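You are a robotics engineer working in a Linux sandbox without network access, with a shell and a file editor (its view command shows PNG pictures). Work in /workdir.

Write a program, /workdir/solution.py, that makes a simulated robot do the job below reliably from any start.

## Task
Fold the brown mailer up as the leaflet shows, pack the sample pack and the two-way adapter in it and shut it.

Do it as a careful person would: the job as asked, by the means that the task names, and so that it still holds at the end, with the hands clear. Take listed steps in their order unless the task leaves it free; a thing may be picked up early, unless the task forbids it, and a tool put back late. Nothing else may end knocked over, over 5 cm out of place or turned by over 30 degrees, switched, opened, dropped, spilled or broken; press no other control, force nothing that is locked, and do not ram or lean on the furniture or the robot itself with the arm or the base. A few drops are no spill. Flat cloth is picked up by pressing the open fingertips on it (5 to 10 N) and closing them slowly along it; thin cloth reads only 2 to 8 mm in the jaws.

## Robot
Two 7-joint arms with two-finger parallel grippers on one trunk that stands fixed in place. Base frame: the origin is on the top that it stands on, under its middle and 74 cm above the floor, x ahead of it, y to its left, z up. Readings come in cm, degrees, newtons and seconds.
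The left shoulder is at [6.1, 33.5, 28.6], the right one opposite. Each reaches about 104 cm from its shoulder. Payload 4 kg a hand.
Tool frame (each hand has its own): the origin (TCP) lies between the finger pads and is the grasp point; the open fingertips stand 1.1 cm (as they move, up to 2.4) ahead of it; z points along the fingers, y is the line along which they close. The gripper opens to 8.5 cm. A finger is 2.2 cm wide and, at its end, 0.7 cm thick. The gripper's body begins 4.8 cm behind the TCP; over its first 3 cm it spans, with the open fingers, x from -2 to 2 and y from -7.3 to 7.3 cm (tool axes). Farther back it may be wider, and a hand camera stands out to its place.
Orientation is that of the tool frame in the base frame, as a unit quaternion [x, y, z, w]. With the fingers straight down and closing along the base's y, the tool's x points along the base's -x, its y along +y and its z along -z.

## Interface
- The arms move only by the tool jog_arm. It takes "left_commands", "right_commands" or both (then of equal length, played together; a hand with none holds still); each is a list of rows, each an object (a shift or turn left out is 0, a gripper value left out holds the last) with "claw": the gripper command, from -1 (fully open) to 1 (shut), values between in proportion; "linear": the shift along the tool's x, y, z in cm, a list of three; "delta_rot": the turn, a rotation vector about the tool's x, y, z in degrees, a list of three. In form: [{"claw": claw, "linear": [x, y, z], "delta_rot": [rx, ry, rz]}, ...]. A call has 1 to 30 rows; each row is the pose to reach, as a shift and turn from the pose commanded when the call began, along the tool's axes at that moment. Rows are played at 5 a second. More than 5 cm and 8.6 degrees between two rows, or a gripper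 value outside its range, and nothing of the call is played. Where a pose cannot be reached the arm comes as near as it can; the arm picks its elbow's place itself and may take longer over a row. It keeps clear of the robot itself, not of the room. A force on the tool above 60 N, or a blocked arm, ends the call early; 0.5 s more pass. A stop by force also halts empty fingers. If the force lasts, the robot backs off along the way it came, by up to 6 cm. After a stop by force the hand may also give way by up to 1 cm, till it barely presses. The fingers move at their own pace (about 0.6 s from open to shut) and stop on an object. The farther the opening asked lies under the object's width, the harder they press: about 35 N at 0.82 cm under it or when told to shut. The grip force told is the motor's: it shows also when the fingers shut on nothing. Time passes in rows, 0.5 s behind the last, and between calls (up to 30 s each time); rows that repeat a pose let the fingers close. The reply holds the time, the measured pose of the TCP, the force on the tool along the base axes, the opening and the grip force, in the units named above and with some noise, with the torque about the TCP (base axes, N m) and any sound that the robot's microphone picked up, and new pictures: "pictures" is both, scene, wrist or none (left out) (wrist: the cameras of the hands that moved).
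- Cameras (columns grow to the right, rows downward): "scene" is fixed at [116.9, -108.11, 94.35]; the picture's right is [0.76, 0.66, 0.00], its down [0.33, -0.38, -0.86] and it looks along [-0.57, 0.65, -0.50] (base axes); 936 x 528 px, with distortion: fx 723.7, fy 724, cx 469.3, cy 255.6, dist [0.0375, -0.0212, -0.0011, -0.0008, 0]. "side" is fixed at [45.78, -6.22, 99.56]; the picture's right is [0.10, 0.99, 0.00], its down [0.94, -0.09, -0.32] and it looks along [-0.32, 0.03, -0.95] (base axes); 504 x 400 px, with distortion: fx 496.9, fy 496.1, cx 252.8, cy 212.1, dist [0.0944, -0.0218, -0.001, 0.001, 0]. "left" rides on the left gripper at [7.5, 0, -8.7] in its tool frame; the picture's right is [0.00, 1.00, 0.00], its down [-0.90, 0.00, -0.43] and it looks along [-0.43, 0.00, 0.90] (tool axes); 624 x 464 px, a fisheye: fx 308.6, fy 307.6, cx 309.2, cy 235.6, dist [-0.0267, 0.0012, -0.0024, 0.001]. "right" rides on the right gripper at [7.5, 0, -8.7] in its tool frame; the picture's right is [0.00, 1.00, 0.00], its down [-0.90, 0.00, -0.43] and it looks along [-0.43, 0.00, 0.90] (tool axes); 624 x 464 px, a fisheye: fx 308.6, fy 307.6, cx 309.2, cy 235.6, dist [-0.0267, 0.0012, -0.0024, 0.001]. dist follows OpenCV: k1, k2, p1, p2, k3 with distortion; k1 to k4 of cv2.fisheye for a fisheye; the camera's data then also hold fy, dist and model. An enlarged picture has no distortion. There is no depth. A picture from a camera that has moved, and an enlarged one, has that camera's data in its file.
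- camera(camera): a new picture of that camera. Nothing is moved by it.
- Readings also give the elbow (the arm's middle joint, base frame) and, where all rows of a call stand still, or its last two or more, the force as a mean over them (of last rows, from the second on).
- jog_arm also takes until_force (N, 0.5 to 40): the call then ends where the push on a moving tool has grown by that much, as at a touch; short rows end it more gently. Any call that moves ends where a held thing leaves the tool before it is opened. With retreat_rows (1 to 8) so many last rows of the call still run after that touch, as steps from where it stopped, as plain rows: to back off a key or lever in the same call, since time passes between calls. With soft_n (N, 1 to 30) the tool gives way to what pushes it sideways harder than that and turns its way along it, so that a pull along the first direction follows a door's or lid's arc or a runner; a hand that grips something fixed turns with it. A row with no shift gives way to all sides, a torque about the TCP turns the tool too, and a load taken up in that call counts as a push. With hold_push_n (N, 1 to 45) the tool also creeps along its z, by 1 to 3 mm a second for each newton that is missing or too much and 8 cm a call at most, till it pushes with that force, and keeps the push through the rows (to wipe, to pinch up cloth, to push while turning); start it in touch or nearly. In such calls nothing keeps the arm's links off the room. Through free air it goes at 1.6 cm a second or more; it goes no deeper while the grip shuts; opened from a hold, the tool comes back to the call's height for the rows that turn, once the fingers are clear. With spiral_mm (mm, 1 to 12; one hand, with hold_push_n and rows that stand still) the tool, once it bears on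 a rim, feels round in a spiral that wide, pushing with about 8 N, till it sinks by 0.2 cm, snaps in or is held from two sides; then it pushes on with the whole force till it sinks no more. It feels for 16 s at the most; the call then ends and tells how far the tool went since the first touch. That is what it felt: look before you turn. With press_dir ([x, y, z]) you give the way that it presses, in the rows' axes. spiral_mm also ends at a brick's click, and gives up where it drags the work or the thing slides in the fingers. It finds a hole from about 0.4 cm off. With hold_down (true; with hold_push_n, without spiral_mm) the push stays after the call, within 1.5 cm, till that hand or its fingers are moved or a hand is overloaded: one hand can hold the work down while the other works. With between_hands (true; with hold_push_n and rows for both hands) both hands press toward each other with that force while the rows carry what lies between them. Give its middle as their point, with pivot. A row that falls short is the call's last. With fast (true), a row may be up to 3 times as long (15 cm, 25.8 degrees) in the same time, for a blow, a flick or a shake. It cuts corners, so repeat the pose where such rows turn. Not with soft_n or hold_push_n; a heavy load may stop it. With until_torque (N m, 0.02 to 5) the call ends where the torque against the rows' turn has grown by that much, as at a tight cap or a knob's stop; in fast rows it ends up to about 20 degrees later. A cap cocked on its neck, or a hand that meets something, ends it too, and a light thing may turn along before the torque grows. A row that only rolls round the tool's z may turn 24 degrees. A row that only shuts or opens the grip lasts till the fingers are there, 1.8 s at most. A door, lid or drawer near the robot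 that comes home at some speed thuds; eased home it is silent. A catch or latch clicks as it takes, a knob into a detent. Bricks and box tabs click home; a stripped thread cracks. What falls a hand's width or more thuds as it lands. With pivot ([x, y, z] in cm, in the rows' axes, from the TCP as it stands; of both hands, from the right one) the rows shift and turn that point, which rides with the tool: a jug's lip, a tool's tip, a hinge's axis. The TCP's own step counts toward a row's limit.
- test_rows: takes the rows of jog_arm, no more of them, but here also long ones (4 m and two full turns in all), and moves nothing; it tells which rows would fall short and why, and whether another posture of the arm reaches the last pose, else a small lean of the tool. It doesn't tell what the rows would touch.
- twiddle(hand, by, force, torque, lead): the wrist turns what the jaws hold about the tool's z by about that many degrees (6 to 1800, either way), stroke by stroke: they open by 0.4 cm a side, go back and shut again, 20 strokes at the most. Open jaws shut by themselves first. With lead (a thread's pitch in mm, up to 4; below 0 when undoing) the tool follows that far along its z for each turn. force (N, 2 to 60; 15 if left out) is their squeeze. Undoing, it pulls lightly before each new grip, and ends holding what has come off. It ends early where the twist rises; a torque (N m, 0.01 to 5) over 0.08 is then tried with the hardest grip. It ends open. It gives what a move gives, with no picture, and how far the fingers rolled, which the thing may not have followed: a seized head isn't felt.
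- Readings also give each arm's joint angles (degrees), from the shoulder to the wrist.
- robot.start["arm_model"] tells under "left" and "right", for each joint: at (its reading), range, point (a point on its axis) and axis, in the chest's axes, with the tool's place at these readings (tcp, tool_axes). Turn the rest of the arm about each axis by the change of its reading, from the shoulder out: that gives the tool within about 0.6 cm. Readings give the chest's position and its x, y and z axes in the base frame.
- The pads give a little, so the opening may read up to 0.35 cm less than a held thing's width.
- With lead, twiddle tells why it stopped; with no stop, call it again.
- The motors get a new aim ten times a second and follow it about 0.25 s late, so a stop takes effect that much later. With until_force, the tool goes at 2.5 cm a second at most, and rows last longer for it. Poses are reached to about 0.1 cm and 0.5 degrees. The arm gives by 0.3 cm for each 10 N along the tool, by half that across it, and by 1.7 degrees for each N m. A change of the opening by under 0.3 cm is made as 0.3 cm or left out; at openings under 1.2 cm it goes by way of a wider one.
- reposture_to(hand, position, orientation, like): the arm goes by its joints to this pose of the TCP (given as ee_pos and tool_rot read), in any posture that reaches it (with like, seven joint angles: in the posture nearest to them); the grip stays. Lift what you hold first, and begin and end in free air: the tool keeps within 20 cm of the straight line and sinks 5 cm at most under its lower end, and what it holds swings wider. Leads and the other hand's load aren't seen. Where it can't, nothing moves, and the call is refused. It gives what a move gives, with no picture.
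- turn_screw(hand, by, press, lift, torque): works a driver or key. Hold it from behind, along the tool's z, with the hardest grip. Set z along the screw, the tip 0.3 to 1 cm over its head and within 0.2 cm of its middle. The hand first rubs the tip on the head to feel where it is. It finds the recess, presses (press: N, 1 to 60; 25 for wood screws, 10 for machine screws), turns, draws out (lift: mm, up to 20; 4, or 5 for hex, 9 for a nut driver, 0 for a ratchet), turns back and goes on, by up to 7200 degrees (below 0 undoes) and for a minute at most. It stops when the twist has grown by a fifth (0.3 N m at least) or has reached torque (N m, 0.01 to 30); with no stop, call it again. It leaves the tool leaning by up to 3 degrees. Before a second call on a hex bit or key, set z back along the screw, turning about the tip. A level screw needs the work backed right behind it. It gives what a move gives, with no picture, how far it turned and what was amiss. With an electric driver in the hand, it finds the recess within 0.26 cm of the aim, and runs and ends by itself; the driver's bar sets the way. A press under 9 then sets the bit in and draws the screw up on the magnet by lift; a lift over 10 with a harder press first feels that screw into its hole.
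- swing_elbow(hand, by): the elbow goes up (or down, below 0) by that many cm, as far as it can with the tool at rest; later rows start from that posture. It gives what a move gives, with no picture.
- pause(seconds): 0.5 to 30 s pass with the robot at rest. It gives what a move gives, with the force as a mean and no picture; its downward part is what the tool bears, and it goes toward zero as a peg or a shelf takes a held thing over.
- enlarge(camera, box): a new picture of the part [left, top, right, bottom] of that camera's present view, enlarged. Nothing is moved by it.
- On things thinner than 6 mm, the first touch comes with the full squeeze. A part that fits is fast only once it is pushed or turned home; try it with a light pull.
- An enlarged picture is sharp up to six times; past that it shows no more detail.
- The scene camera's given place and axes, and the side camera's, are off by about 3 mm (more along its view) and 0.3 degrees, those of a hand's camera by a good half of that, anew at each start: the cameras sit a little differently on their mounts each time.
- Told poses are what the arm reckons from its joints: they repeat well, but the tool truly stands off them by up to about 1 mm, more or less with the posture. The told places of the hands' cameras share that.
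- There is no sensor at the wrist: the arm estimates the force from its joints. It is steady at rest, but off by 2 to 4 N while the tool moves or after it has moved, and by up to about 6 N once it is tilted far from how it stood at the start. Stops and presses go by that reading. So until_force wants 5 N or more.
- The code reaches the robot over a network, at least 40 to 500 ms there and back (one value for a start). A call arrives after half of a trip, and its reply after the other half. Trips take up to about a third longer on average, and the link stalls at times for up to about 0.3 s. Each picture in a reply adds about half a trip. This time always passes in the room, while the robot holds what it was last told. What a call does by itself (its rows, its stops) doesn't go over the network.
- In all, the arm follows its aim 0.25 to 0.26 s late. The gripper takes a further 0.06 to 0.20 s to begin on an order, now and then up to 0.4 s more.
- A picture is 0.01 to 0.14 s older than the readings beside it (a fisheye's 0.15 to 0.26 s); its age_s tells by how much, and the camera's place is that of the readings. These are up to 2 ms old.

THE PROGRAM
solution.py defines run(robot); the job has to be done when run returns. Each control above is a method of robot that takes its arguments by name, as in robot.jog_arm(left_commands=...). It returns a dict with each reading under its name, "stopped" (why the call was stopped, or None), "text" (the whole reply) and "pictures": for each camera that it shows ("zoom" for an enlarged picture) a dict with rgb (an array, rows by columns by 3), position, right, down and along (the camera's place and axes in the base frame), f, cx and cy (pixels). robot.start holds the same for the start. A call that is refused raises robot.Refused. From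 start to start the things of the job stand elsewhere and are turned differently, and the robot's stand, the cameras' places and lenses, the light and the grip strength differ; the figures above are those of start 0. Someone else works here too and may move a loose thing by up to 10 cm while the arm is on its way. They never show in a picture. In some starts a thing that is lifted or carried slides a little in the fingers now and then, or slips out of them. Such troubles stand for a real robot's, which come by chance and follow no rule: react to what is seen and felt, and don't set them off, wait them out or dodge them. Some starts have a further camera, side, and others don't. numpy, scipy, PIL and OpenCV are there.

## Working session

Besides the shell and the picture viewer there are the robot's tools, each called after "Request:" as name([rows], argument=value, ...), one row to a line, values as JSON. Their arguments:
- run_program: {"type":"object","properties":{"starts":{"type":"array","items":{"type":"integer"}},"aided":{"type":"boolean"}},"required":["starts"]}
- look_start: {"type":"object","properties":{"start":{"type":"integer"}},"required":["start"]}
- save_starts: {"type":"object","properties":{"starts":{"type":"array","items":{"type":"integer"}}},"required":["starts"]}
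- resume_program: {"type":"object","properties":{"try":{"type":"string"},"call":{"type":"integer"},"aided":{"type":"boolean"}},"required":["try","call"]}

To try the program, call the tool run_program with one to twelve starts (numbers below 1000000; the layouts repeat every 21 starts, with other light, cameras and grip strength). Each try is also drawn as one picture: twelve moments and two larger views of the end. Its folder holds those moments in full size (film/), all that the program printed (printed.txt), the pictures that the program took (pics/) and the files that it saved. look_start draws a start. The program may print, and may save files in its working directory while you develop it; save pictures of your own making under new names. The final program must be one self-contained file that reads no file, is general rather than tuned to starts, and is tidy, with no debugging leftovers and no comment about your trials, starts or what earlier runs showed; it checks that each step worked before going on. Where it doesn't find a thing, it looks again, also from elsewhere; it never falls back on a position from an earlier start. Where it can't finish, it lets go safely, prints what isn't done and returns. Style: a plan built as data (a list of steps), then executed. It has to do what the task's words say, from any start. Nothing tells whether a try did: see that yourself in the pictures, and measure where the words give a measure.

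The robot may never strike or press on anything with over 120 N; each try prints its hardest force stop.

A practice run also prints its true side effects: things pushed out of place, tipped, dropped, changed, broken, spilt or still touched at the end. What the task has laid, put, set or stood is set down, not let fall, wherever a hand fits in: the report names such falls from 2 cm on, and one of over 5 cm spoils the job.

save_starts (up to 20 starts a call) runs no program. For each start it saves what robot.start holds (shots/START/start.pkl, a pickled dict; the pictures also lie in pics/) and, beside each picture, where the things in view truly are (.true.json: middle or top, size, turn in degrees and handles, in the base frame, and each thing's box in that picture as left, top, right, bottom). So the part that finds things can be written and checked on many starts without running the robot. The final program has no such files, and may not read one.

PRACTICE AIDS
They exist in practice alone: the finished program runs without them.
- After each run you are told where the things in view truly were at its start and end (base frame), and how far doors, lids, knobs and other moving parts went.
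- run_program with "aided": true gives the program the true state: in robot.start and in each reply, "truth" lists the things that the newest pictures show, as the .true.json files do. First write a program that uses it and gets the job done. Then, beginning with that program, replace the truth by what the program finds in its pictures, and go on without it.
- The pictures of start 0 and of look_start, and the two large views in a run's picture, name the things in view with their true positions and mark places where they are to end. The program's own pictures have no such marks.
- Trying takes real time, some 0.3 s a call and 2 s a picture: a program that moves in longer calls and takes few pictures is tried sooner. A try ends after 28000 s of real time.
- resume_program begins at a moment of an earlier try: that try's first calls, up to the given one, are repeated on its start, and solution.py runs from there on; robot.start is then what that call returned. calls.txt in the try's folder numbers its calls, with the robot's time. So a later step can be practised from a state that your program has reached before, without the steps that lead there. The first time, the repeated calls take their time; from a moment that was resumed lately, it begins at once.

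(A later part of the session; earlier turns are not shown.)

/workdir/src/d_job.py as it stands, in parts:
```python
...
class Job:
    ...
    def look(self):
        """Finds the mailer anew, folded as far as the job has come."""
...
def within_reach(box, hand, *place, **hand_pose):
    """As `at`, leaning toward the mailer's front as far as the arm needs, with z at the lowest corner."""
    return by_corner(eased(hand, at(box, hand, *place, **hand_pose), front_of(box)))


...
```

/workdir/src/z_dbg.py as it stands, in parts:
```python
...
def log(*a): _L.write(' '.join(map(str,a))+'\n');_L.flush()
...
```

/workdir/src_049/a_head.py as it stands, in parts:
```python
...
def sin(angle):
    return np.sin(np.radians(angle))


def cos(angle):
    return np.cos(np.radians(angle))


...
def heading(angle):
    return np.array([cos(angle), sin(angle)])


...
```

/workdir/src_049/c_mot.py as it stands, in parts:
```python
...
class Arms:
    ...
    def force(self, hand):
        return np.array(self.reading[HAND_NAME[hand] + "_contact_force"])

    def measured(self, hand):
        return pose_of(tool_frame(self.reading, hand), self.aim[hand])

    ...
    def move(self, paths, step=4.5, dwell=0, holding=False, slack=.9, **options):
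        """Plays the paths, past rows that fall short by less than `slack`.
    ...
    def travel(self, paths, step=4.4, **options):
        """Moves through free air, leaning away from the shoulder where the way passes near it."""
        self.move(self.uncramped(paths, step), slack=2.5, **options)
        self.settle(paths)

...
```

Request:
run_program(starts=[132,141,144,127,139,130], aided=true)

```text
start 132: the program ran to its end; ended at 436 s after 323 calls; force stops 0; side effects: none; picture: runs/049_start132/film.png
truly, at the start (base frame, cm): brown mailer middle [15.5, 6.4, 0.2], turned 88.0 degrees; sample pack middle [1.1, -20.9, 1.0], turned -21.0 degrees; brown mailer inside top [15.1, 6.4, 0.3], turned 88.0 degrees; two-way adapter middle [22.2, 32.4, 1.0], turned -163.0 degrees; brown mailer front wall middle [24.5, 6.0, 0.2], turned to 0.0 degrees (shut 90.0, open 0.0); brown mailer left front ear middle [23.9, -5.6, 0.2], turned to -0.0 degrees (shut 90.0, open 0.0); brown mailer right front ear middle [24.8, 17.6, 0.2], turned to -0.0 degrees (shut 90.0, open 0.0); brown mailer left outer wall middle [15.0, -6.1, 0.2], turned to -0.0 degrees (shut 90.0, open 0.0); brown mailer left wall top middle [14.8, -9.6, 0.2], turned to 0.0 degrees (shut 90.0, open 0.0); brown mailer right outer wall middle [16.0, 18.8, 0.2], turned to -0.0 degrees (shut 90.0, open 0.0); brown mailer left inner wall middle [14.7, -13.0, 0.2], turned to 0.0 degrees (shut 90.0, open 0.0); brown mailer right wall top middle [16.1, 22.3, 0.2], turned to 0.0 degrees (shut 90.0, open 0.0); brown mailer right inner wall middle [16.2, 25.8, 0.2], turned to 0.0 degrees (shut 90.0, open 0.0); brown mailer back wall middle [6.4, 6.7, 0.2], turned to -0.0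 degrees (shut 90.0, open 0.0)
truly, at the end (base frame, cm): brown mailer middle [30.0, 6.5, 0.2], turned 76.0 degrees; sample pack middle [24.9, -33.9, 1.0], turned -180.0 degrees; brown mailer inside top [29.7, 6.6, 0.3], turned 76.0 degrees; two-way adapter middle [26.2, 36.1, 1.0], turned -180.0 degrees; brown mailer left front ear middle [34.4, -6.4, 2.9], turned to -18.4 degrees (shut 90.0, open 0.0); brown mailer right front ear middle [36.1, 14.5, 3.6], turned to 85.0 degrees (shut 90.0, open 0.0); brown mailer right inner wall middle [34.7, 25.4, 0.2], turned to -0.0 degrees (shut 90.0, open 0.0); brown mailer right wall top middle [33.9, 22.1, 0.2], turned to -0.0 degrees (shut 90.0, open 0.0); brown mailer right outer wall middle [33.1, 18.7, 0.2], turned to 0.1 degrees (shut 90.0, open 0.0); brown mailer left wall top middle [26.2, -9.0, 0.2], turned to -0.0 degrees (shut 90.0, open 0.0); brown mailer left inner wall middle [25.3, -12.3, 0.2], turned to -0.0 degrees (shut 90.0, open 0.0); brown mailer left outer wall middle [27.0, -5.6, 0.2], turned to 0.1 degrees (shut 90.0, open 0.0); brown mailer right back ear middle [24.2, 20.0, 0.2], turned to 0.0 degrees (shut 90.0, open 0.0); brown mailer front wall middle [36.4, 5.0, 3.2], turned to 78.0 degrees (shut 90.0, open 0.0); brown mailer left back ear middle [18.6, -2.6, 0.2], turned to 0.1 degrees (shut 90.0, open 0.0); brown mailer right lid wing middle [15.1, 21.1, 0.2], turned to 0.2 degrees (shut 90.0, open 0.0)
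truly, parts that move: brown mailer front wall turns from 90 (shut) to 0 (open) degrees: 0 at the start, 0 to 150.6 on the way, 78 at the end; brown mailer left front ear turns from 90 (shut) to 0 (open) degrees: -0 at the start, -42.4 to -0 on the way, -18.4 at the end; brown mailer right front ear turns from 90 (shut) to 0 (open) degrees: -0 at the start, -42.4 to 147.7 on the way, 85 at the end; brown mailer left outer wall turns from 90 (shut) to 0 (open) degrees: -0 at the start, -0 to 0.1 on the way, 0.1 at the end; brown mailer left wall top turns from 90 (shut) to 0 (open) degrees: 0 at the start, 0 to 0 on the way, -0 at the end; brown mailer right outer wall turns from 90 (shut) to 0 (open) degrees: -0 at the start, -0 to 0.2 on the way, 0.1 at the end; brown mailer left inner wall turns from 90 (shut) to 0 (open) degrees: 0 at the start, 0 to 0 on the way, -0 at the end; brown mailer right wall top turns from 90 (shut) to 0 (open) degrees: 0 at the start, 0 to 0 on the way, -0 at the end
Trouble with 'fold the first back ear in': the back ear does not stand.
Trouble with 'fold the first back ear in': the back ear does not stand.
Trouble with 'fold the first back ear in': the back ear does not stand.
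Trouble with 'fold the first back ear in': the back ear does not stand.
Trouble with 'fold the first back ear in': the back ear does not stand.
Trouble with 'fold the first back ear in': the back ear does not stand.

start 141: the program ran to its end; ended at 766 s after 585 calls; force stops 0; side effects: none; picture: runs/049_start141/film.png
truly, at the start (base frame, cm): brown mailer middle [16.7, -12.4, 0.2], turned 65.0 degrees; sample pack middle [20.9, -39.9, 1.0], turned 133.0 degrees; brown mailer inside top [16.4, -12.3, 0.3], turned 65.0 degrees; two-way adapter middle [0.3, 23.7, 1.0], turned 88.0 degrees; brown mailer right front ear middle [29.7, -5.6, 0.2], turned to -0.0 degrees (shut 90.0, open 0.0); brown mailer front wall middle [24.9, -16.2, 0.2], turned to 0.0 degrees (shut 90.0, open 0.0); brown mailer right wall top middle [23.4, 2.1, 0.2], turned to 0.0 degrees (shut 90.0, open 0.0); brown mailer right inner wall middle [24.9, 5.2, 0.2], turned to 0.0 degrees (shut 90.0, open 0.0); brown mailer right outer wall middle [22.0, -1.1, 0.2], turned to -0.0 degrees (shut 90.0, open 0.0)
truly, at the end (base frame, cm): brown mailer left wall top middle [25.3, -8.9, 6.4], turned to 93.1 degrees (shut 90.0, open 0.0); brown mailer right wall top middle [25.4, 9.2, 6.4], turned to 92.7 degrees (shut 90.0, open 0.0); brown mailer right outer wall middle [25.4, 9.5, 3.3], turned to 89.6 degrees (shut 90.0, open 0.0); brown mailer left outer wall middle [25.3, -9.2, 3.3], turned to 89.6 degrees (shut 90.0, open 0.0); brown mailer right lid wing middle [25.3, 8.4, 4.0], turned to 87.9 degrees (shut 90.0, open 0.0); brown mailer left lid wing middle [25.2, -8.1, 4.0], turned to 89.0 degrees (shut 90.0, open 0.0); brown mailer right inner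 wall middle [25.4, 8.9, 3.3], turned to 87.7 degrees (shut 90.0, open 0.0); brown mailer left inner wall middle [25.3, -8.5, 3.3], turned to 86.2 degrees (shut 90.0, open 0.0); brown mailer lid middle [25.2, 0.2, 6.3], turned to 91.4 degrees (shut 90.0, open 0.0); brown mailer tuck flap middle [31.0, 0.1, 3.4], turned to 88.1 degrees (shut 90.0, open 0.0); brown mailer front wall middle [31.3, 0.1, 3.3], turned to 89.2 degrees (shut 90.0, open 0.0); brown mailer back wall middle [19.5, 0.2, 3.3], turned to 89.9 degrees (shut 90.0, open 0.0)
truly, parts that move: brown mailer right front ear turns from 90 (shut) to 0 (open) degrees: -0 at the start, -27 to 146.2 on the way, 89.5 at the end; brown mailer front wall turns from 90 (shut) to 0 (open) degrees: 0 at the start, 0 to 146.2 on the way, 89.2 at the end; brown mailer right wall top turns from 90 (shut) to 0 (open) degrees: 0 at the start, 0 to 93.3 on the way, 92.7 at the end; brown mailer right inner wall turns from 90 (shut) to 0 (open) degrees: 0 at the start, 0 to 110.3 on the way, 87.7 at the end; brown mailer right outer wall turns from 90 (shut) to 0 (open) degrees: -0 at the start, -0 to 90.4 on the way, 89.6 at the end; brown mailer left front ear turns from 90 (shut) to 0 (open) degrees: -0 at the start, -27 to 146.4 on the way, 89.5 at the end; brown mailer right back ear turns from 90 (shut) to 0 (open) degrees: 0 at the start, 0 to 146.6 on the way, 89.5 at the end; brown mailer left wall top turns from 90 (shut) to 0 (open) degrees: 0 at the start, 0 to 98.2 on the way, 93.1 at the end

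start 144: the program ran to its end; ended at 817 s after 823 calls; force stops 0; side effects: none; picture: runs/049_start144/film.png
truly, at the start (base frame, cm): brown mailer middle [13.9, 12.7, 0.2], turned 106.0 degrees; sample pack middle [9.3, -15.4, 1.0], turned 31.0 degrees; brown mailer inside top [13.5, 12.6, 0.3], turned 106.0 degrees; two-way adapter middle [-0.8, 46.9, 1.0], turned -67.0 degrees; brown mailer left front ear middle [25.7, 3.9, 0.2], turned to -0.0 degrees (shut 90.0, open 0.0); brown mailer front wall middle [22.6, 15.1, 0.2], turned to 0.0 degrees (shut 90.0, open 0.0); brown mailer left wall top middle [18.2, -2.7, 0.2], turned to 0.0 degrees (shut 90.0, open 0.0); brown mailer left inner wall middle [19.2, -6.0, 0.2], turned to 0.0 degrees (shut 90.0, open 0.0); brown mailer left outer wall middle [17.3, 0.7, 0.2], turned to -0.0 degrees (shut 90.0, open 0.0); brown mailer right front ear middle [19.4, 26.3, 0.2], turned to -0.0 degrees (shut 90.0, open 0.0); brown mailer left back ear middle [8.5, -0.9, 0.2], turned to 0.0 degrees (shut 90.0, open 0.0)
truly, at the end (base frame, cm): brown mailer middle [21.7, 0.2, 0.2], turned 90.0 degrees; sample pack middle [21.6, -3.1, 1.3], turned 2.0 degrees; brown mailer inside top [21.3, 0.2, 0.3], turned 90.0 degrees; two-way adapter middle [10.8, 46.2, 1.0], turned -126.0 degrees; brown mailer left wall top middle [21.7, -8.8, 6.4], turned to 94.3 degrees (shut 90.0, open 0.0); brown mailer right wall top middle [21.7, 9.2, 6.4], turned to 92.8 degrees (shut 90.0, open 0.0); brown mailer right lid wing middle [15.8, 10.7, 12.3], turned to -0.0 degrees (shut 90.0, open 0.0); brown mailer left lid wing middle [15.7, -10.4, 12.3], turned to 0.3 degrees (shut 90.0, open 0.0); brown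 mailer left outer wall middle [21.7, -9.2, 3.3], turned to 89.6 degrees (shut 90.0, open 0.0); brown mailer right outer wall middle [21.7, 9.5, 3.3], turned to 89.6 degrees (shut 90.0, open 0.0); brown mailer left inner wall middle [21.7, -8.5, 3.3], turned to 85.0 degrees (shut 90.0, open 0.0); brown mailer right inner wall middle [21.7, 8.8, 3.3], turned to 86.5 degrees (shut 90.0, open 0.0); brown mailer tuck flap middle [15.7, 0.2, 20.7], turned to -0.0 degrees (shut 90.0, open 0.0); brown mailer front wall middle [27.6, 0.2, 3.3], turned to 89.3 degrees (shut 90.0, open 0.0); brown mailer lid middle [15.7, 0.2, 12.2], turned to -0.0 degrees (shut 90.0, open 0.0); brown mailer back wall middle [15.8, 0.2, 3.3], turned to 89.7 degrees (shut 90.0, open 0.0)
truly, parts that move: brown mailer left front ear turns from 90 (shut) to 0 (open) degrees: -0 at the start, -31.8 to 151.1 on the way, 89.5 at the end; brown mailer front wall turns from 90 (shut) to 0 (open) degrees: 0 at the start, 0 to 148 on the way, 89.3 at the end; brown mailer left wall top turns from 90 (shut) to 0 (open) degrees: 0 at the start, 0 to 98.3 on the way, 94.3 at the end; brown mailer left inner wall turns from 90 (shut) to 0 (open) degrees: 0 at the start, 0 to 110.8 on the way, 85 at the end; brown mailer left outer wall turns from 90 (shut) to 0 (open) degrees: -0 at the start, -0 to 90.4 on the way, 89.6 at the end; brown mailer right front ear turns from 90 (shut) to 0 (open) degrees: -0 at the start, -31.8 to 147.7 on the way, 89.5 at the end; brown mailer left back ear turns from 90 (shut) to 0 (open) degrees: 0 at the start, 0 to 145.5 on the way, 89.5 at the end; brown mailer right wall top turns from 90 (shut) to 0 (open) degrees: 0 at the start, 0 to 99.2 on the way, 92.8 at the end
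Trouble with 'lay the adapter within reach': stopped in row 16 (left hand): the held thing left the tool; the commanded pose is now the measured one.
Trouble with 'lay the adapter within reach': the adapter is still in the way.
Trouble with 'lay the adapter within reach': the adapter is still in the way.
Trouble with 'pack the adapter': the adapter could not be packed from where it lay.
Trouble with 'pack the adapter': the adapter could not be packed from where it lay.
Trouble with 'pack the adapter': the adapter could not be packed from where it lay.
Trouble with 'pack the adapter': the adapter could not be packed from where it lay.
Trouble with 'pack the adapter': the adapter could not be packed from where it lay.
Trouble with 'pack the adapter': the adapter could not be packed from where it lay.

start 127: the program ran to its end; ended at 827 s after 554 calls; force stops 0; side effects: none; picture: runs/049_start127/film.png
truly, at the start (base frame, cm): brown mailer middle [23.4, 5.0, 0.2], turned 103.0 degrees; sample pack middle [2.4, -20.2, 1.0], turned -86.0 degrees; brown mailer inside top [23.0, 4.9, 0.3], turned 103.0 degrees; two-way adapter middle [16.7, 35.3, 1.0], turned 62.0 degrees; brown mailer left front ear middle [34.8, -4.3, 0.2], turned to -0.0 degrees (shut 90.0, open 0.0); brown mailer front wall middle [32.2, 7.0, 0.2], turned to 0.0 degrees (shut 90.0, open 0.0); brown mailer left outer wall middle [26.3, -7.2, 0.2], turned to -0.0 degrees (shut 90.0, open 0.0); brown mailer left wall top middle [27.1, -10.6, 0.2], turned to 0.0 degrees (shut 90.0, open 0.0); brown mailer left inner wall middle [27.9, -13.9, 0.2], turned to 0.0 degrees (shut 90.0, open 0.0); brown mailer right front ear middle [29.5, 18.3, 0.2], turned to -0.0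 degrees (shut 90.0, open 0.0); brown mailer left back ear middle [17.4, -8.4, 0.2], turned to 0.0 degrees (shut 90.0, open 0.0); brown mailer back wall middle [14.6, 2.9, 0.2], turned to -0.0 degrees (shut 90.0, open 0.0); brown mailer right outer wall middle [20.6, 17.1, 0.2], turned to -0.0 degrees (shut 90.0, open 0.0); brown mailer right wall top middle [19.8, 20.5, 0.2], turned to 0.0 degrees (shut 90.0, open 0.0)
truly, at the end (base frame, cm): brown mailer right wall top middle [29.0, 9.1, 6.4], turned to 93.1 degrees (shut 90.0, open 0.0); brown mailer left wall top middle [29.1, -9.0, 6.4], turned to 93.7 degrees (shut 90.0, open 0.0); brown mailer right outer wall middle [29.0, 9.4, 3.3], turned to 89.6 degrees (shut 90.0, open 0.0); brown mailer right lid wing middle [28.8, 8.3, 4.0], turned to 89.0 degrees (shut 90.0, open 0.0); brown mailer left outer wall middle [29.1, -9.3, 3.3], turned to 89.6 degrees (shut 90.0, open 0.0); brown mailer left lid wing middle [28.9, -8.2, 4.0], turned to 87.9 degrees (shut 90.0, open 0.0); brown mailer right inner wall middle [29.0, 8.7, 3.3], turned to 86.3 degrees (shut 90.0, open 0.0); brown mailer left inner wall middle [29.1, -8.6, 3.3], turned to 86.7 degrees (shut 90.0, open 0.0); brown mailer lid middle [28.8, 0.0, 6.4], turned to 91.2 degrees (shut 90.0, open 0.0); brown mailer tuck flap middle [34.6, 0.1, 3.5], turned to 88.2 degrees (shut 90.0, open 0.0); brown mailer front wall middle [35.0, 0.1, 3.3], turned to 89.0 degrees (shut 90.0, open 0.0); brown mailer back wall middle [23.1, 0.0, 3.3], turned to 89.7 degrees (shut 90.0, open 0.0)
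truly, parts that move: brown mailer left front ear turns from 90 (shut) to 0 (open) degrees: -0 at the start, -50.3 to 148.5 on the way, 89.5 at the end; brown mailer front wall turns from 90 (shut) to 0 (open) degrees: 0 at the start, 0 to 152.7 on the way, 89 at the end; brown mailer left outer wall turns from 90 (shut) to 0 (open) degrees: -0 at the start, -0 to 90.4 on the way, 89.6 at the end; brown mailer left wall top turns from 90 (shut) to 0 (open) degrees: 0 at the start, 0 to 98.3 on the way, 93.7 at the end; brown mailer left inner wall turns from 90 (shut) to 0 (open) degrees: 0 at the start, 0 to 111.3 on the way, 86.7 at the end; brown mailer right front ear turns from 90 (shut) to 0 (open) degrees: -0 at the start, -50.3 to 151.5 on the way, 89.5 at the end; brown mailer left back ear turns from 90 (shut) to 0 (open) degrees: 0 at the start, 0 to 146.5 on the way, 89.5 at the end; brown mailer back wall turns from 90 (shut) to 0 (open) degrees: -0 at the start, -0.5 to 91.3 on the way, 89.7 at the end

start 139: the program ran to its end; ended at 671 s after 600 calls; force stops 0; side effects: none; picture: runs/049_start139/film.png
truly, at the start (base frame, cm): brown mailer middle [23.5, -3.8, 0.2], turned 87.0 degrees; sample pack middle [0.7, -21.6, 1.0], turned -39.0 degrees; brown mailer inside top [23.1, -3.8, 0.3], turned 87.0 degrees; two-way adapter middle [13.0, 21.1, 1.0], turned 81.0 degrees; brown mailer right front ear middle [32.9, 7.3, 0.2], turned to -0.0 degrees (shut 90.0, open 0.0); brown mailer left front ear middle [31.8, -15.9, 0.2], turned to -0.0 degrees (shut 90.0, open 0.0); brown mailer front wall middle [32.5, -4.3, 0.2], turned to 0.0 degrees (shut 90.0, open 0.0); brown mailer left inner wall middle [22.5,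 -23.2, 0.2], turned to 0.0 degrees (shut 90.0, open 0.0); brown mailer left wall top middle [22.7, -19.8, 0.2], turned to 0.0 degrees (shut 90.0, open 0.0); brown mailer left outer wall middle [22.8, -16.3, 0.2], turned to -0.0 degrees (shut 90.0, open 0.0); brown mailer right outer wall middle [24.1, 8.7, 0.2], turned to -0.0 degrees (shut 90.0, open 0.0); brown mailer right wall top middle [24.3, 12.1, 0.2], turned to 0.0 degrees (shut 90.0, open 0.0); brown mailer right inner wall middle [24.4, 15.6, 0.2], turned to 0.0 degrees (shut 90.0, open 0.0); brown mailer left back ear middle [14.0, -15.0, 0.2], turned to 0.0 degrees (shut 90.0, open 0.0)
truly, at the end (base frame, cm): brown mailer right wall top middle [29.2, 9.0, 6.4], turned to 93.2 degrees (shut 90.0, open 0.0); brown mailer left wall top middle [29.3, -9.0, 6.4], turned to 93.5 degrees (shut 90.0, open 0.0); brown mailer right outer wall middle [29.2, 9.3, 3.3], turned to 89.6 degrees (shut 90.0, open 0.0); brown mailer right lid wing middle [29.0, 8.2, 4.0], turned to 89.0 degrees (shut 90.0, open 0.0); brown mailer left lid wing middle [29.1, -8.3, 4.0], turned to 87.9 degrees (shut 90.0, open 0.0); brown mailer left outer wall middle [29.3, -9.4, 3.3], turned to 89.6 degrees (shut 90.0, open 0.0); brown mailer right inner wall middle [29.2, 8.6, 3.3], turned to 86.1 degrees (shut 90.0, open 0.0); brown mailer left inner wall middle [29.2, -8.7, 3.3], turned to 86.9 degrees (shut 90.0, open 0.0); brown mailer lid middle [29.0, 0.0, 6.4], turned to 91.1 degrees (shut 90.0, open 0.0); brown mailer tuck flap middle [34.8, 0.0, 3.5], turned to 88.4 degrees (shut 90.0, open 0.0); brown mailer front wall middle [35.1, 0.0, 3.3], turned to 89.7 degrees (shut 90.0, open 0.0); brown mailer back wall middle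 [23.3, 0.0, 3.3], turned to 89.6 degrees (shut 90.0, open 0.0)
truly, parts that move: brown mailer right front ear turns from 90 (shut) to 0 (open) degrees: -0 at the start, -43.2 to 145.7 on the way, 89.5 at the end; brown mailer left front ear turns from 90 (shut) to 0 (open) degrees: -0 at the start, -43.2 to 147.2 on the way, 89.5 at the end; brown mailer front wall turns from 90 (shut) to 0 (open) degrees: 0 at the start, 0 to 150.8 on the way, 89.7 at the end; brown mailer left inner wall turns from 90 (shut) to 0 (open) degrees: 0 at the start, 0 to 118.2 on the way, 86.9 at the end; brown mailer left wall top turns from 90 (shut) to 0 (open) degrees: 0 at the start, 0 to 97.8 on the way, 93.5 at the end; brown mailer left outer wall turns from 90 (shut) to 0 (open) degrees: -0 at the start, -0 to 90.5 on the way, 89.6 at the end; brown mailer right outer wall turns from 90 (shut) to 0 (open) degrees: -0 at the start, -0 to 90.4 on the way, 89.6 at the end; brown mailer right wall top turns from 90 (shut) to 0 (open) degrees: 0 at the start, 0 to 98.4 on the way, 93.2 at the end
Trouble with 'pack the adapter': the adapter is not between the fingers.
Trouble with 'pack the adapter': the adapter has moved.

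start 130: the program ran to its end; ended at 646 s after 556 calls; force stops 0; side effects: none; picture: runs/049_start130/film.png
truly, at the start (base frame, cm): brown mailer middle [30.2, 6.9, 0.2], turned 79.0 degrees; sample pack middle [3.9, -17.0, 1.0], turned -143.0 degrees; brown mailer inside top [29.8, 7.0, 0.3], turned 79.0 degrees; two-way adapter middle [26.8, 44.1, 1.0], turned -84.0 degrees; brown mailer left front ear middle [36.8, -6.2, 0.2], turned to -0.0 degrees (shut 90.0, open 0.0); brown mailer front wall middle [39.0, 5.2, 0.2], turned to 0.0 degrees (shut 90.0, open 0.0); brown mailer left outer wall middle [27.8, -5.4, 0.2], turned to -0.0 degrees (shut 90.0, open 0.0); brown mailer left wall top middle [27.2, -8.8, 0.2], turned to 0.0 degrees (shut 90.0, open 0.0); brown mailer left inner wall middle [26.5, -12.2, 0.2], turned to 0.0 degrees (shut 90.0, open 0.0); brown mailer right front ear middle [41.1, 16.6, 0.2], turned to -0.0 degrees (shut 90.0, open 0.0); brown mailer right inner wall middle [33.8, 26.0, 0.2], turned to 0.0 degrees (shut 90.0, open 0.0); brown mailer left back ear middle [19.2, -2.9, 0.2], turned to 0.0 degrees (shut 90.0, open 0.0); brown mailer right outer wall middle [32.5, 19.2, 0.2], turned to -0.0 degrees (shut 90.0, open 0.0); brown mailer right wall top middle [33.1, 22.6, 0.2], turned to 0.0 degrees (shut 90.0, open 0.0); brown mailer back wall middle [21.2, 8.6, 0.2], turned to -0.0 degrees (shut 90.0, open 0.0); brown mailer right back ear middle [23.6, 20.0, 0.2], turned to 0.0 degrees (shut 90.0, open 0.0)
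truly, at the end (base frame, cm): brown mailer right wall top middle [29.0, 8.9, 6.4], turned to 93.2 degrees (shut 90.0, open 0.0); brown mailer left wall top middle [29.1, -9.1, 6.4], turned to 93.8 degrees (shut 90.0, open 0.0); brown mailer right lid wing middle [28.9, 8.1, 4.1], turned to 89.0 degrees (shut 90.0, open 0.0); brown mailer right outer wall middle [29.0, 9.2, 3.3], turned to 89.6 degrees (shut 90.0, open 0.0); brown mailer left lid wing middle [29.0, -8.4, 4.1], turned to 88.3 degrees (shut 90.0, open 0.0); brown mailer left outer wall middle [29.1, -9.5, 3.3], turned to 89.6 degrees (shut 90.0, open 0.0); brown mailer right inner wall middle [29.0, 8.5, 3.3], turned to 86.1 degrees (shut 90.0, open 0.0); brown mailer left inner wall middle [29.1, -8.8, 3.3], turned to 86.2 degrees (shut 90.0, open 0.0); brown mailer lid middle [28.9, -0.1, 6.4], turned to 90.4 degrees (shut 90.0, open 0.0); brown mailer tuck flap middle [34.6, -0.1, 3.6], turned to 89.2 degrees (shut 90.0, open 0.0); brown mailer front wall middle [35.0, -0.1, 3.3], turned to 89.7 degrees (shut 90.0, open 0.0); brown mailer back wall middle [23.2, -0.1, 3.3], turned to 89.9 degrees (shut 90.0, open 0.0)
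truly, parts that move: brown mailer left front ear turns from 90 (shut) to 0 (open) degrees: -0 at the start, -43.1 to 146.9 on the way, 89.5 at the end; brown mailer front wall turns from 90 (shut) to 0 (open) degrees: 0 at the start, 0 to 150.8 on the way, 89.7 at the end; brown mailer left outer wall turns from 90 (shut) to 0 (open) degrees: -0 at the start, -0 to 90.4 on the way, 89.6 at the end; brown mailer left wall top turns from 90 (shut) to 0 (open) degrees: 0 at the start, 0 to 97.5 on the way, 93.8 at the end; brown mailer left inner wall turns from 90 (shut) to 0 (open) degrees: 0 at the start, 0 to 110.2 on the way, 86.2 at the end; brown mailer right front ear turns from 90 (shut) to 0 (open) degrees: -0 at the start, -43.1 to 151.1 on the way, 89.5 at the end; brown mailer right inner wall turns from 90 (shut) to 0 (open) degrees: 0 at the start, 0 to 111.2 on the way, 86.1 at the end; brown mailer left back ear turns from 90 (shut) to 0 (open) degrees: 0 at the start, 0 to 144.3 on the way, 89.5 at the end
```

```bash
cd /workdir; python3 sm.py 49 | cut -c1-220; python3 sm.py 49.132 s 8 8 | cut -c1-150 | head -24; python3 sm.py 46.120 s 8 8 | cut -c1-150 | head -12
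```

```text
049_start127 worst err (0.14, '42') min support (0.83, '19')
  E37.8 fw89 feL85 beL87 feR85 beR86 fw80 fw88 bw0 bw51 bw51 bw89 feR86 !! feL86 !! lid-0 lid64 lid48 tk62 lid90 tk90
  [22] DONE t820
049_start130 worst err (0.19, '44') min support (0.79, '15')
  E42.6 fw86 feL86 beL88(84.6) feR86 beR84 fw79 fw86 bw0 bw51 bw50 bw87 bw90 feR86 !! feL86 !! lid1 lid64 lid48 tk62 lid90 tk90
  [22] DONE t642
049_start132 worst err (0.25, '17') min support (0.81, '39')
  E32.8 fw86 feL86 beL0 beL0 beL0 beL0 beL0 beL0
  [8] !! Trouble with 'fold the first back ear in': the back ear does not stand.
  [8] !! Trouble with 'fold the first back ear in': the back ear does not stand.
  [8] !! Trouble with 'fold the first back ear in': the back ear does not stand.
  [8] !! Trouble with 'fold the first back ear in': the back ear does not stand.
  [8] !! Trouble with 'fold the first back ear in': the back ear does not stand.
  [8] !! Trouble with 'fold the first back ear in': the back ear does not stand.
  [8] FAILED fold the first back ear in
049_start139 worst err (0.17, '25') min support (0.77, '82')
  E37.6 fw87 feL86 beL86 feR85 beR86 fw80 fw87 bw-0 bw52 bw52 bw90 feR86 !! feL86(83.3) !! lost:adapter66 lid-1 lid63 lid50 tk61 lid90 tk90
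  [19] !! Trouble with 'pack the adapter': the adapter is not between the fingers.
  [19] !! Trouble with 'pack the adapter': the adapter has moved.
  [22] DONE t669
049_start141 worst err (0.15, '55') min support (0.85, '70')
  E32.8 fw85 feR85 beR86 feL86 beL87 fw78 fw85 fw85 fw85 bw0 bw47 bw52 bw52 bw84 bw90 feL86 !! feR86(74.2) !! lid0 lid64 lid49 tk62 lid90 tk90
  [22] DONE t761
049_start144 worst err (0.23, '68') min support (0.82, '89')
  E28.0 fw84 fw88 feR87 beR85 feL87 beL87(84.0) fw79 fw88 bw0 bw49 bw52 bw51 bw87 bw90 feL86 !! feR86 !!
  [6] !! Trouble with 'lay the adapter within reach': stopped in row 16 (left hand): the held thing left the tool; the commanded pose is now the measured one.
  [6] !! Trouble with 'lay the adapter within reach': the adapter is still in the way.
  [6] !! Trouble with 'lay the adapter within reach': the adapter is still in the way.
  [18] * #566 t610 pack  right hand out of reach, approached as far as the arm can: row 3 (row 3: the arm would meet the other arm; short by 1.0 cm and 6.0 degrees)
  [19] !! Trouble with 'pack the adapter': the adapter could not be packed from where it lay.
  [19] !! Trouble with 'pack the adapter': the adapter could not be packed from where it lay.
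  [19] !! Trouble with 'pack the adapter': the adapter could not be packed from where it lay.
  [19] !! Trouble with 'pack the adapter': the adapter could not be packed from where it lay.
  [19] !! Trouble with 'pack the adapter': the adapter could not be packed from where it lay.
  [19] !! Trouble with 'pack the adapter': the adapter could not be packed from where it lay.
  [19] FAILED pack the adapter
== 8 fold the first back ear in #188 t216
L 30 #192 hold_floor<fold_back_ear s0.92 err 0.00,-0.16,-0.4 
. #194 t226 lift_flap<fold_back_ear LF(-1,-1,8)w0.0 
. #195 t227 lift_flap<fold_back_ear LF(1,6,11)w0.0 
. #196 t228 lift_flap<fold_back_ear LF(1,4,13)w0.0 
. #197 t229 lift_flap<fold_back_ear LF(1,5,12)w0.0 
. #198 t230 lift_flap<fold_back_ear LF(0,6,12)w0.0 
. #199 t232 lift_flap<fold_back_ear LF(1,6,12)w0.0 
L 31 #209 s0.82 err 0.08,-0.11,-0.3
A beL 0.2 true 0.0
!! Trouble with 'fold the first back ear in': the back ear does not stand.
L 32 #214 hold_floor<fold_back_ear s0.92 err 0.04,-0.20,-0.3 
. #215 t259 lift_flap<fold_back_ear b@[29.9,6.4,0.2] 76/0
. #217 t263 lift_flap<fold_back_ear LF(2,6,12)w0.0 
. #218 t264 lift_flap<fold_back_ear LF(0,5,12)w0.0 
. #219 t265 lift_flap<fold_back_ear LF(0,6,14)w0.0 
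. #220 t266 lift_flap<fold_back_ear LF(1,4,12)w0.0 
. #221 t267 lift_flap<fold_back_ear LF(2,6,13)w0.0 
L 33 #231 s0.82 err -0.03,-0.18,-0.2
A beL 0.4 true 0.0
!! Trouble with 'fold the first back ear in': the back ear does not stand.
L 34 #236 hold_floor<fold_back_ear s0.93 err -0.01,-0.15,-0.2 
. #239 t298 lift_flap<fold_back_ear LF(0,4,11)w0.0 
. #240 t299 lift_flap<fold_back_ear LF(-0,5,13)w0.0 
== 8 fold the first back ear in #165 t184
L 27 #169 hold_floor<fold_back_ear s0.91 err 0.17,0.02,0.1 
. #171 t193 lift_flap<fold_back_ear LF(-2,-0,7)w0.0 
. #172 t194 lift_flap<fold_back_ear LF(-0,7,7)w0.0 
. #173 t195 lift_flap<fold_back_ear LF(-1,5,7)w0.0 
. #174 t196 lift_flap<fold_back_ear LF(-0,5,6)w0.0 
. #175 t197 lift_flap<fold_back_ear LF(0,7,10)w0.0 
. #176 t198 lift_flap<fold_back_ear LF(0,6,9)w0.0 
. #177 t199 lift_flap<fold_back_ear LF(0,7,11)w0.0 
. #178 t200 lift_flap<fold_back_ear LF(0,7,14)w0.0 
L 28 #188 s0.81 err 0.09,0.04,0.1
A beL -0.3 true 0.0
```

```bash
cd /workdir && cat x3.py | head -50; cat runs/047*/log.txt runs/048*/log.txt | grep -v '^\. ' | cut -c1-230 | head -40; grep -h -A8 "back ear in" runs/049_*/log.txt | grep "lift_flap" | cut -c1-70 | sed 's/lift_flap<fold_back_ear//; s/^\. #[0-9]* t[0-9]*//; s/w0.0//' | tr -d '\n' | cut -c1-1500
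```

```text
def experiment(job,key):
    arms=job.arms;hand=-job.lead
    arms.aim[-hand]=arms.measured(-hand)
    p=arms.aim[hand];p[3]=job.saved_aim[hand][3]+wrap(p[3]-job.saved_aim[hand][3])
    log('state',side_state(job,hand))
    roll_side(job,hand);side(job,hand,'end')
    hand=-hand
    take_wall(job,-hand);roll_side(job,hand);side(job,hand,'end')
== 0 experiment 46.120:8:0
L 1 #169 experiment<run s0.91 err 0.16,0.04,0.1 
X -0.2 8.6 0 6.23/-0.02(-1,3) 5.70/0.01(4,2) 5.38/-0.01(2,3) 5.22/-0.01(2,5) 5.05/0.01(2,4) 4.93/0.04(2,4) 4.86/0.17(6,8) 4.73/0.21(5,9) 4.60/0.20(5,8)
X -0.35 8.6 0 6.18/-0.01(-0,10) 5.81/-0.01(6,9) 5.55/-0.02(7,10) 5.40/-0.01(7,10) 5.25/-0.02(8,10) 5.05/-0.01(7,9) 4.92/0.09(6,11) 4.87/0.11(8,12) 4.70/0.20(8,16)
X -0.2 8.6 6 6.18/-0.04(-0,2) 5.63/-0.03(2,2) 5.32/-0.03(2,2) 5.12/-0.02(3,4) 5.00/-0.03(3,4) 4.92/0.05(5,8) 4.83/0.09(4,8) 4.70/0.13(4,10) 4.54/0.17(5,9)
X -0.2 7.6 -6 6.19/-0.05(0,4) 5.75/-0.05(4,7) 5.45/-0.05(5,6) 5.32/-0.04(5,8) 5.22/-0.03(7,8) 5.18/-0.02(9,5) 5.17/-0.04(13,9) 5.09/-0.04(16,6) 5.07/-0.04(19,7)
END 
== 0 experiment 46.120:8:0
L 1 #169 experiment<run s0.90 err 0.16,0.04,0.1 
X 7.6 0 8 5.35/0.01(4,6) 5.23/-0.01(5,6) 5.19/-0.01(8,6) -> 10.5 7
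X 0.0
X 8.6 -3 8 5.16/-0.03(2,5) 5.00/-0.05(4,6) 4.90/0.11(4,9) 4.86/0.11(5,10) 4.75/0.17(6,11) 4.53/0.18(6,12) 4.40/0.20(6,11) -> 0.0 0
X 0.0
X 8.6 -6 8 5.33/-0.07(4,6) 5.17/-0.03(5,7) 5.05/-0.04(6,7) 4.94/0.07(6,9) 4.76/0.16(7,12) 4.62/0.17(6,12) 4.42/0.17(6,10) -> 0.0 1
X 0.0
X 8.6 -9 8 5.09/-0.04(2,3) 5.02/-0.05(3,4) 4.91/0.11(5,8) 4.84/0.10(6,11) 4.70/0.12(7,10) 4.49/0.13(6,9) 4.34/0.14(7,9) -> 0.0 0
X 0.0
X 8.6 -6 12 5.35/-0.06(5,7) 5.03/-0.03(3,3) 5.03/-0.03(5,6) 4.90/0.09(6,8) 4.75/0.16(6,12) 4.56/0.16(5,12) 4.36/0.19(6,10) -> 0.0 0
X 0.0
X 8.6 -3 12 5.25/-0.04(3,6) 5.12/-0.04(3,4) 4.97/-0.03(3,4) 4.97/0.07(7,10) 4.80/0.18(6,14) 4.63/0.16(8,13) 4.42/0.21(7,12) -> 0.0 1
X 0.0
END 
  LF(1,9,4)   LF(1,10,8) beL=47  beL=21  RF(2,-1,7) b@[35.3,0.1,0.2] 90  RF(1,-8,8)   RF(0,-8,7) beR=46  beR=20  LF(-1,1,6)   LF(0,12,7)   LF(0,9,6) beL=46  beL=20  RF(0,-8,7)   RF(1,-8,6) beR=47  beR=20  LF(-1,-1,8)   LF(1,6,11)   LF(1,4,13)   LF(1,5,12)   LF(0,6,12)   LF(1,6,12)   b@[29.9,6.4,0.2] 76/0  LF(2,6,12)   LF(0,5,12)   LF(0,6,14)   LF(1,4,12)   LF(2,6,13)   LF(0,4,11)   LF(-0,5,13)   LF(-0,5,12)   LF(1,5,14)   LF(1,5,13)   LF(2,7,14)   LF(2,4,12)   LF(3,5,13)   LF(2,5,14)   LF(2,5,13)   LF(1,-1,10)   LF(2,5,15)   LF(2,6,15)   LF(2,5,14)   LF(1,6,13)   LF(2,6,14)   LF(0,-3,7)   LF(3,5,10)   LF(3,7,15)   LF(3,5,15)   LF(2,6,16)   LF(2,6,16)   LF(-0,0,8)   LF(1,10,9)   LF(-1,10,6) beL=44  beL=19  RF(-1,-11,8)   RF(0,-11,6) beR=47  beR=20  RF(2,-2,9)   RF(5,-10,8)   RF(6,-8,8) beR=45  beR=20  b@[30.0,-6.2,0.2] 105/0  LF(1,2,7)   LF(-2,8,10)   LF(-2,8,6) beL=44  beL=19  RF(-1,-3,7)   RF(4,-12,8)   RF(2,-11,8) beR=47  beR=20  LF(-2,-0,6)   LF(-5,8,9)   LF(-4,8,8) beL=45  beL=19
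```

```bash
cd /workdir && cat > x4.py <<'EOF'
def experiment(job,key):
    arms=job.arms;hand=-job.lead
    arms.aim.update(job.saved_aim)
    job.look();box=job.box;t=_T['brown mailer']
    for y,facing,z in ((7.75,0,-.2),(7.3,0,-.2),(6.9,0,-.2),(6.4,0,-.2),(9.6,0,-.2),(10.4,0,-.2),(7.75,4,-.2),(7.75,-4,-.2),(8.6,4,-.2),(8.6,-4,-.2),(8.6,12,-.2),(8.6,-12,-.2),(8.6,40,-.2),(8.6,-40,-.2)):
        half=.75*cos(facing)+1.1*abs(sin(facing))
        P=lambda r,z:within_reach(box,hand,9+r+half,y,z,facing)
        arms.travel({hand:[P(6.2,3),P(6.2,1)]});arms.move({hand:P(6.2,z)},step=.5,dwell=2);out=[]
        for r in np.arange(5.3,4.3,-.14):
            arms.move({hand:P(r,z)},step=.5,dwell=1)
            m=arms.measured(hand);d=m-P(r,z);f=arms.force(hand)
            rr=r+hand*d[:2]@heading(box['yaw']);push=hand*f[:2]@heading(box['yaw'])
            out.append('%.2f/%.2f(%.0f,%.0f)'%(rr,d[2]+z,push,f[2]))
            if push>13 or d[2]+z>.12: break
        log('X',y,facing,'lean%.0f'%np.hypot(*m[4:6]),*out)
        arms.move({hand:[P(6.2,.5),P(6.2,2)]},step=1)
EOF
python3 xb.py x4.py 49.132:8:0
```

```text
resume 049_start132 call 188 t 217.6
```

Request:
resume_program(try="049_start132", call=188, aided=true)

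```text
start 132: the program ran to its end; ended at 350 s after 102 calls; force stops 0; side effects: mailer is still touched; picture: runs/050_start132/film.png
truly, at the start (base frame, cm): brown mailer middle [15.5, 6.4, 0.2], turned 88.0 degrees; sample pack middle [1.1, -20.9, 1.0], turned -21.0 degrees; brown mailer inside top [15.1, 6.4, 0.3], turned 88.0 degrees; two-way adapter middle [22.2, 32.4, 1.0], turned -163.0 degrees; brown mailer front wall middle [24.5, 6.0, 0.2], turned to 0.0 degrees (shut 90.0, open 0.0); brown mailer left front ear middle [23.9, -5.6, 0.2], turned to -0.0 degrees (shut 90.0, open 0.0); brown mailer right front ear middle [24.8, 17.6, 0.2], turned to -0.0 degrees (shut 90.0, open 0.0); brown mailer left outer wall middle [15.0, -6.1, 0.2], turned to -0.0 degrees (shut 90.0, open 0.0); brown mailer left wall top middle [14.8, -9.6, 0.2], turned to 0.0 degrees (shut 90.0, open 0.0); brown mailer right outer wall middle [16.0, 18.8, 0.2], turned to -0.0 degrees (shut 90.0, open 0.0); brown mailer left inner wall middle [14.7, -13.0, 0.2], turned to 0.0 degrees (shut 90.0, open 0.0); brown mailer right wall top middle [16.1, 22.3, 0.2], turned to 0.0 degrees (shut 90.0, open 0.0); brown mailer right inner wall middle [16.2, 25.8, 0.2], turned to 0.0 degrees (shut 90.0, open 0.0); brown mailer back wall middle [6.4, 6.7, 0.2], turned to -0.0 degrees (shut 90.0, open 0.0)
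truly, at the end (base frame, cm): brown mailer middle [30.0, 6.4, 0.2], turned 76.0 degrees; sample pack middle [24.9, -33.9, 1.0], turned -180.0 degrees; brown mailer inside top [29.6, 6.5, 0.3], turned 76.0 degrees; two-way adapter middle [26.2, 36.1, 1.0], turned -180.0 degrees; brown mailer right back ear middle [24.1, 19.8, 0.2], turned to 1.2 degrees (shut 90.0, open 0.0); brown mailer left outer wall middle [27.0, -5.7, 0.2], turned to 0.1 degrees (shut 90.0, open 0.0); brown mailer front wall middle [36.3, 4.9, 3.2], turned to 78.0 degrees (shut 90.0, open 0.0); brown mailer right wall top middle [33.8, 21.9, 0.2], turned to 0.7 degrees (shut 90.0, open 0.0); brown mailer back wall middle [21.2, 8.6, 0.2], turned to 0.0 degrees (shut 90.0, open 0.0); brown mailer right inner wall middle [34.6, 25.3, 0.2], turned to -0.0 degrees (shut 90.0, open 0.0); brown mailer right outer wall middle [33.0, 18.6, 0.2], turned to 0.0 degrees (shut 90.0, open 0.0); brown mailer left back ear middle [18.5, -2.7, 0.2], turned to 0.1 degrees (shut 90.0, open 0.0); brown mailer left front ear middle [34.3, -6.5, 2.9], turned to -18.5 degrees (shut 90.0, open 0.0); brown mailer left wall top middle [26.1, -9.1, 0.2], turned to -0.0 degrees (shut 90.0, open 0.0); brown mailer right lid wing middle [15.0, 21.0, 0.2], turned to 0.2 degrees (shut 90.0, open 0.0); brown mailer right front ear middle [36.0, 14.4, 3.6], turned to 85.1 degrees (shut 90.0, open 0.0)
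truly, parts that move: brown mailer front wall turns from 90 (shut) to 0 (open) degrees: 0 at the start, 0 to 150.6 on the way, 78 at the end; brown mailer left front ear turns from 90 (shut) to 0 (open) degrees: -0 at the start, -42.4 to -0 on the way, -18.5 at the end; brown mailer right front ear turns from 90 (shut) to 0 (open) degrees: -0 at the start, -42.4 to 147.7 on the way, 85.1 at the end; brown mailer left outer wall turns from 90 (shut) to 0 (open) degrees: -0 at the start, -0 to 0.1 on the way, 0.1 at the end; brown mailer left wall top turns from 90 (shut) to 0 (open) degrees: 0 at the start, 0 to 0 on the way, -0 at the end; brown mailer right outer wall turns from 90 (shut) to 0 (open) degrees: -0 at the start, -0.1 to 0.4 on the way, 0 at the end; brown mailer left inner wall turns from 90 (shut) to 0 (open) degrees: 0 at the start, 0 to 0 on the way, -0 at the end; brown mailer right wall top turns from 90 (shut) to 0 (open) degrees: 0 at the start, 0 to 1 on the way, 0.7 at the end
```

```bash
cd /workdir && grep -h '^X\|^L\|FAIL' runs/050*/log.txt
```

```text
L 1 #192 experiment<run s0.93 err 0.01,-0.17,-0.4 
X 7.75 0 lean4 5.35/-0.01(1,5) 5.24/-0.03(1,4) 5.15/0.11(4,8) 5.11/0.16(5,10)
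X 7.3 0 lean3 5.45/-0.04(4,4) 5.30/0.08(4,8) 5.16/0.11(4,9) 5.08/0.18(6,12)
X 6.9 0 lean2 5.46/0.22(5,12)
X 6.4 0 lean2 5.58/0.20(7,16)
X 9.6 0 lean7 5.50/-0.03(6,7) 5.47/-0.02(9,8) 5.44/-0.03(11,8) 5.40/-0.03(14,8)
X 10.4 0 lean9 5.51/-0.02(5,7) 5.49/-0.02(7,7) 5.48/-0.02(10,7) 5.41/-0.03(14,7)
X 7.75 4 lean4 5.47/-0.02(4,7) 5.42/-0.03(8,7) 5.41/-0.03(9,7) 5.35/-0.02(12,7) 5.31/-0.03(15,6)
X 7.75 -4 lean4 5.50/-0.02(6,7) 5.47/-0.02(9,7) 5.44/-0.05(12,7) 5.41/-0.05(15,7)
X 8.6 4 lean6 5.46/-0.05(6,7) 5.44/-0.05(7,7) 5.38/-0.04(9,7) 5.33/-0.04(12,7) 5.27/-0.05(16,7)
X 8.6 -4 lean6 5.48/-0.03(5,4) 5.41/-0.04(7,4) 5.40/-0.04(10,4) 5.36/-0.04(13,4)
X 8.6 12 lean5 5.48/-0.04(4,7) 5.40/-0.04(10,7) 5.28/-0.04(7,8) 5.20/-0.05(10,8) 5.09/0.00(11,9) 4.96/0.05(10,9) 4.68/0.15(5,15)
X 8.6 -12 lean6 5.51/-0.05(5,7) 5.43/-0.05(7,4) 5.41/-0.06(10,8) 5.34/-0.02(12,8) 5.29/-0.05(15,7)
X 8.6 40 lean5 5.45/-0.07(6,4) 5.43/-0.06(8,4) 5.36/-0.09(11,5) 5.33/-0.09(15,3)
X 8.6 -40 lean6 5.47/-0.05(8,4) 5.42/-0.05(10,4) 5.40/-0.02(11,4) 5.35/-0.02(13,3)
```

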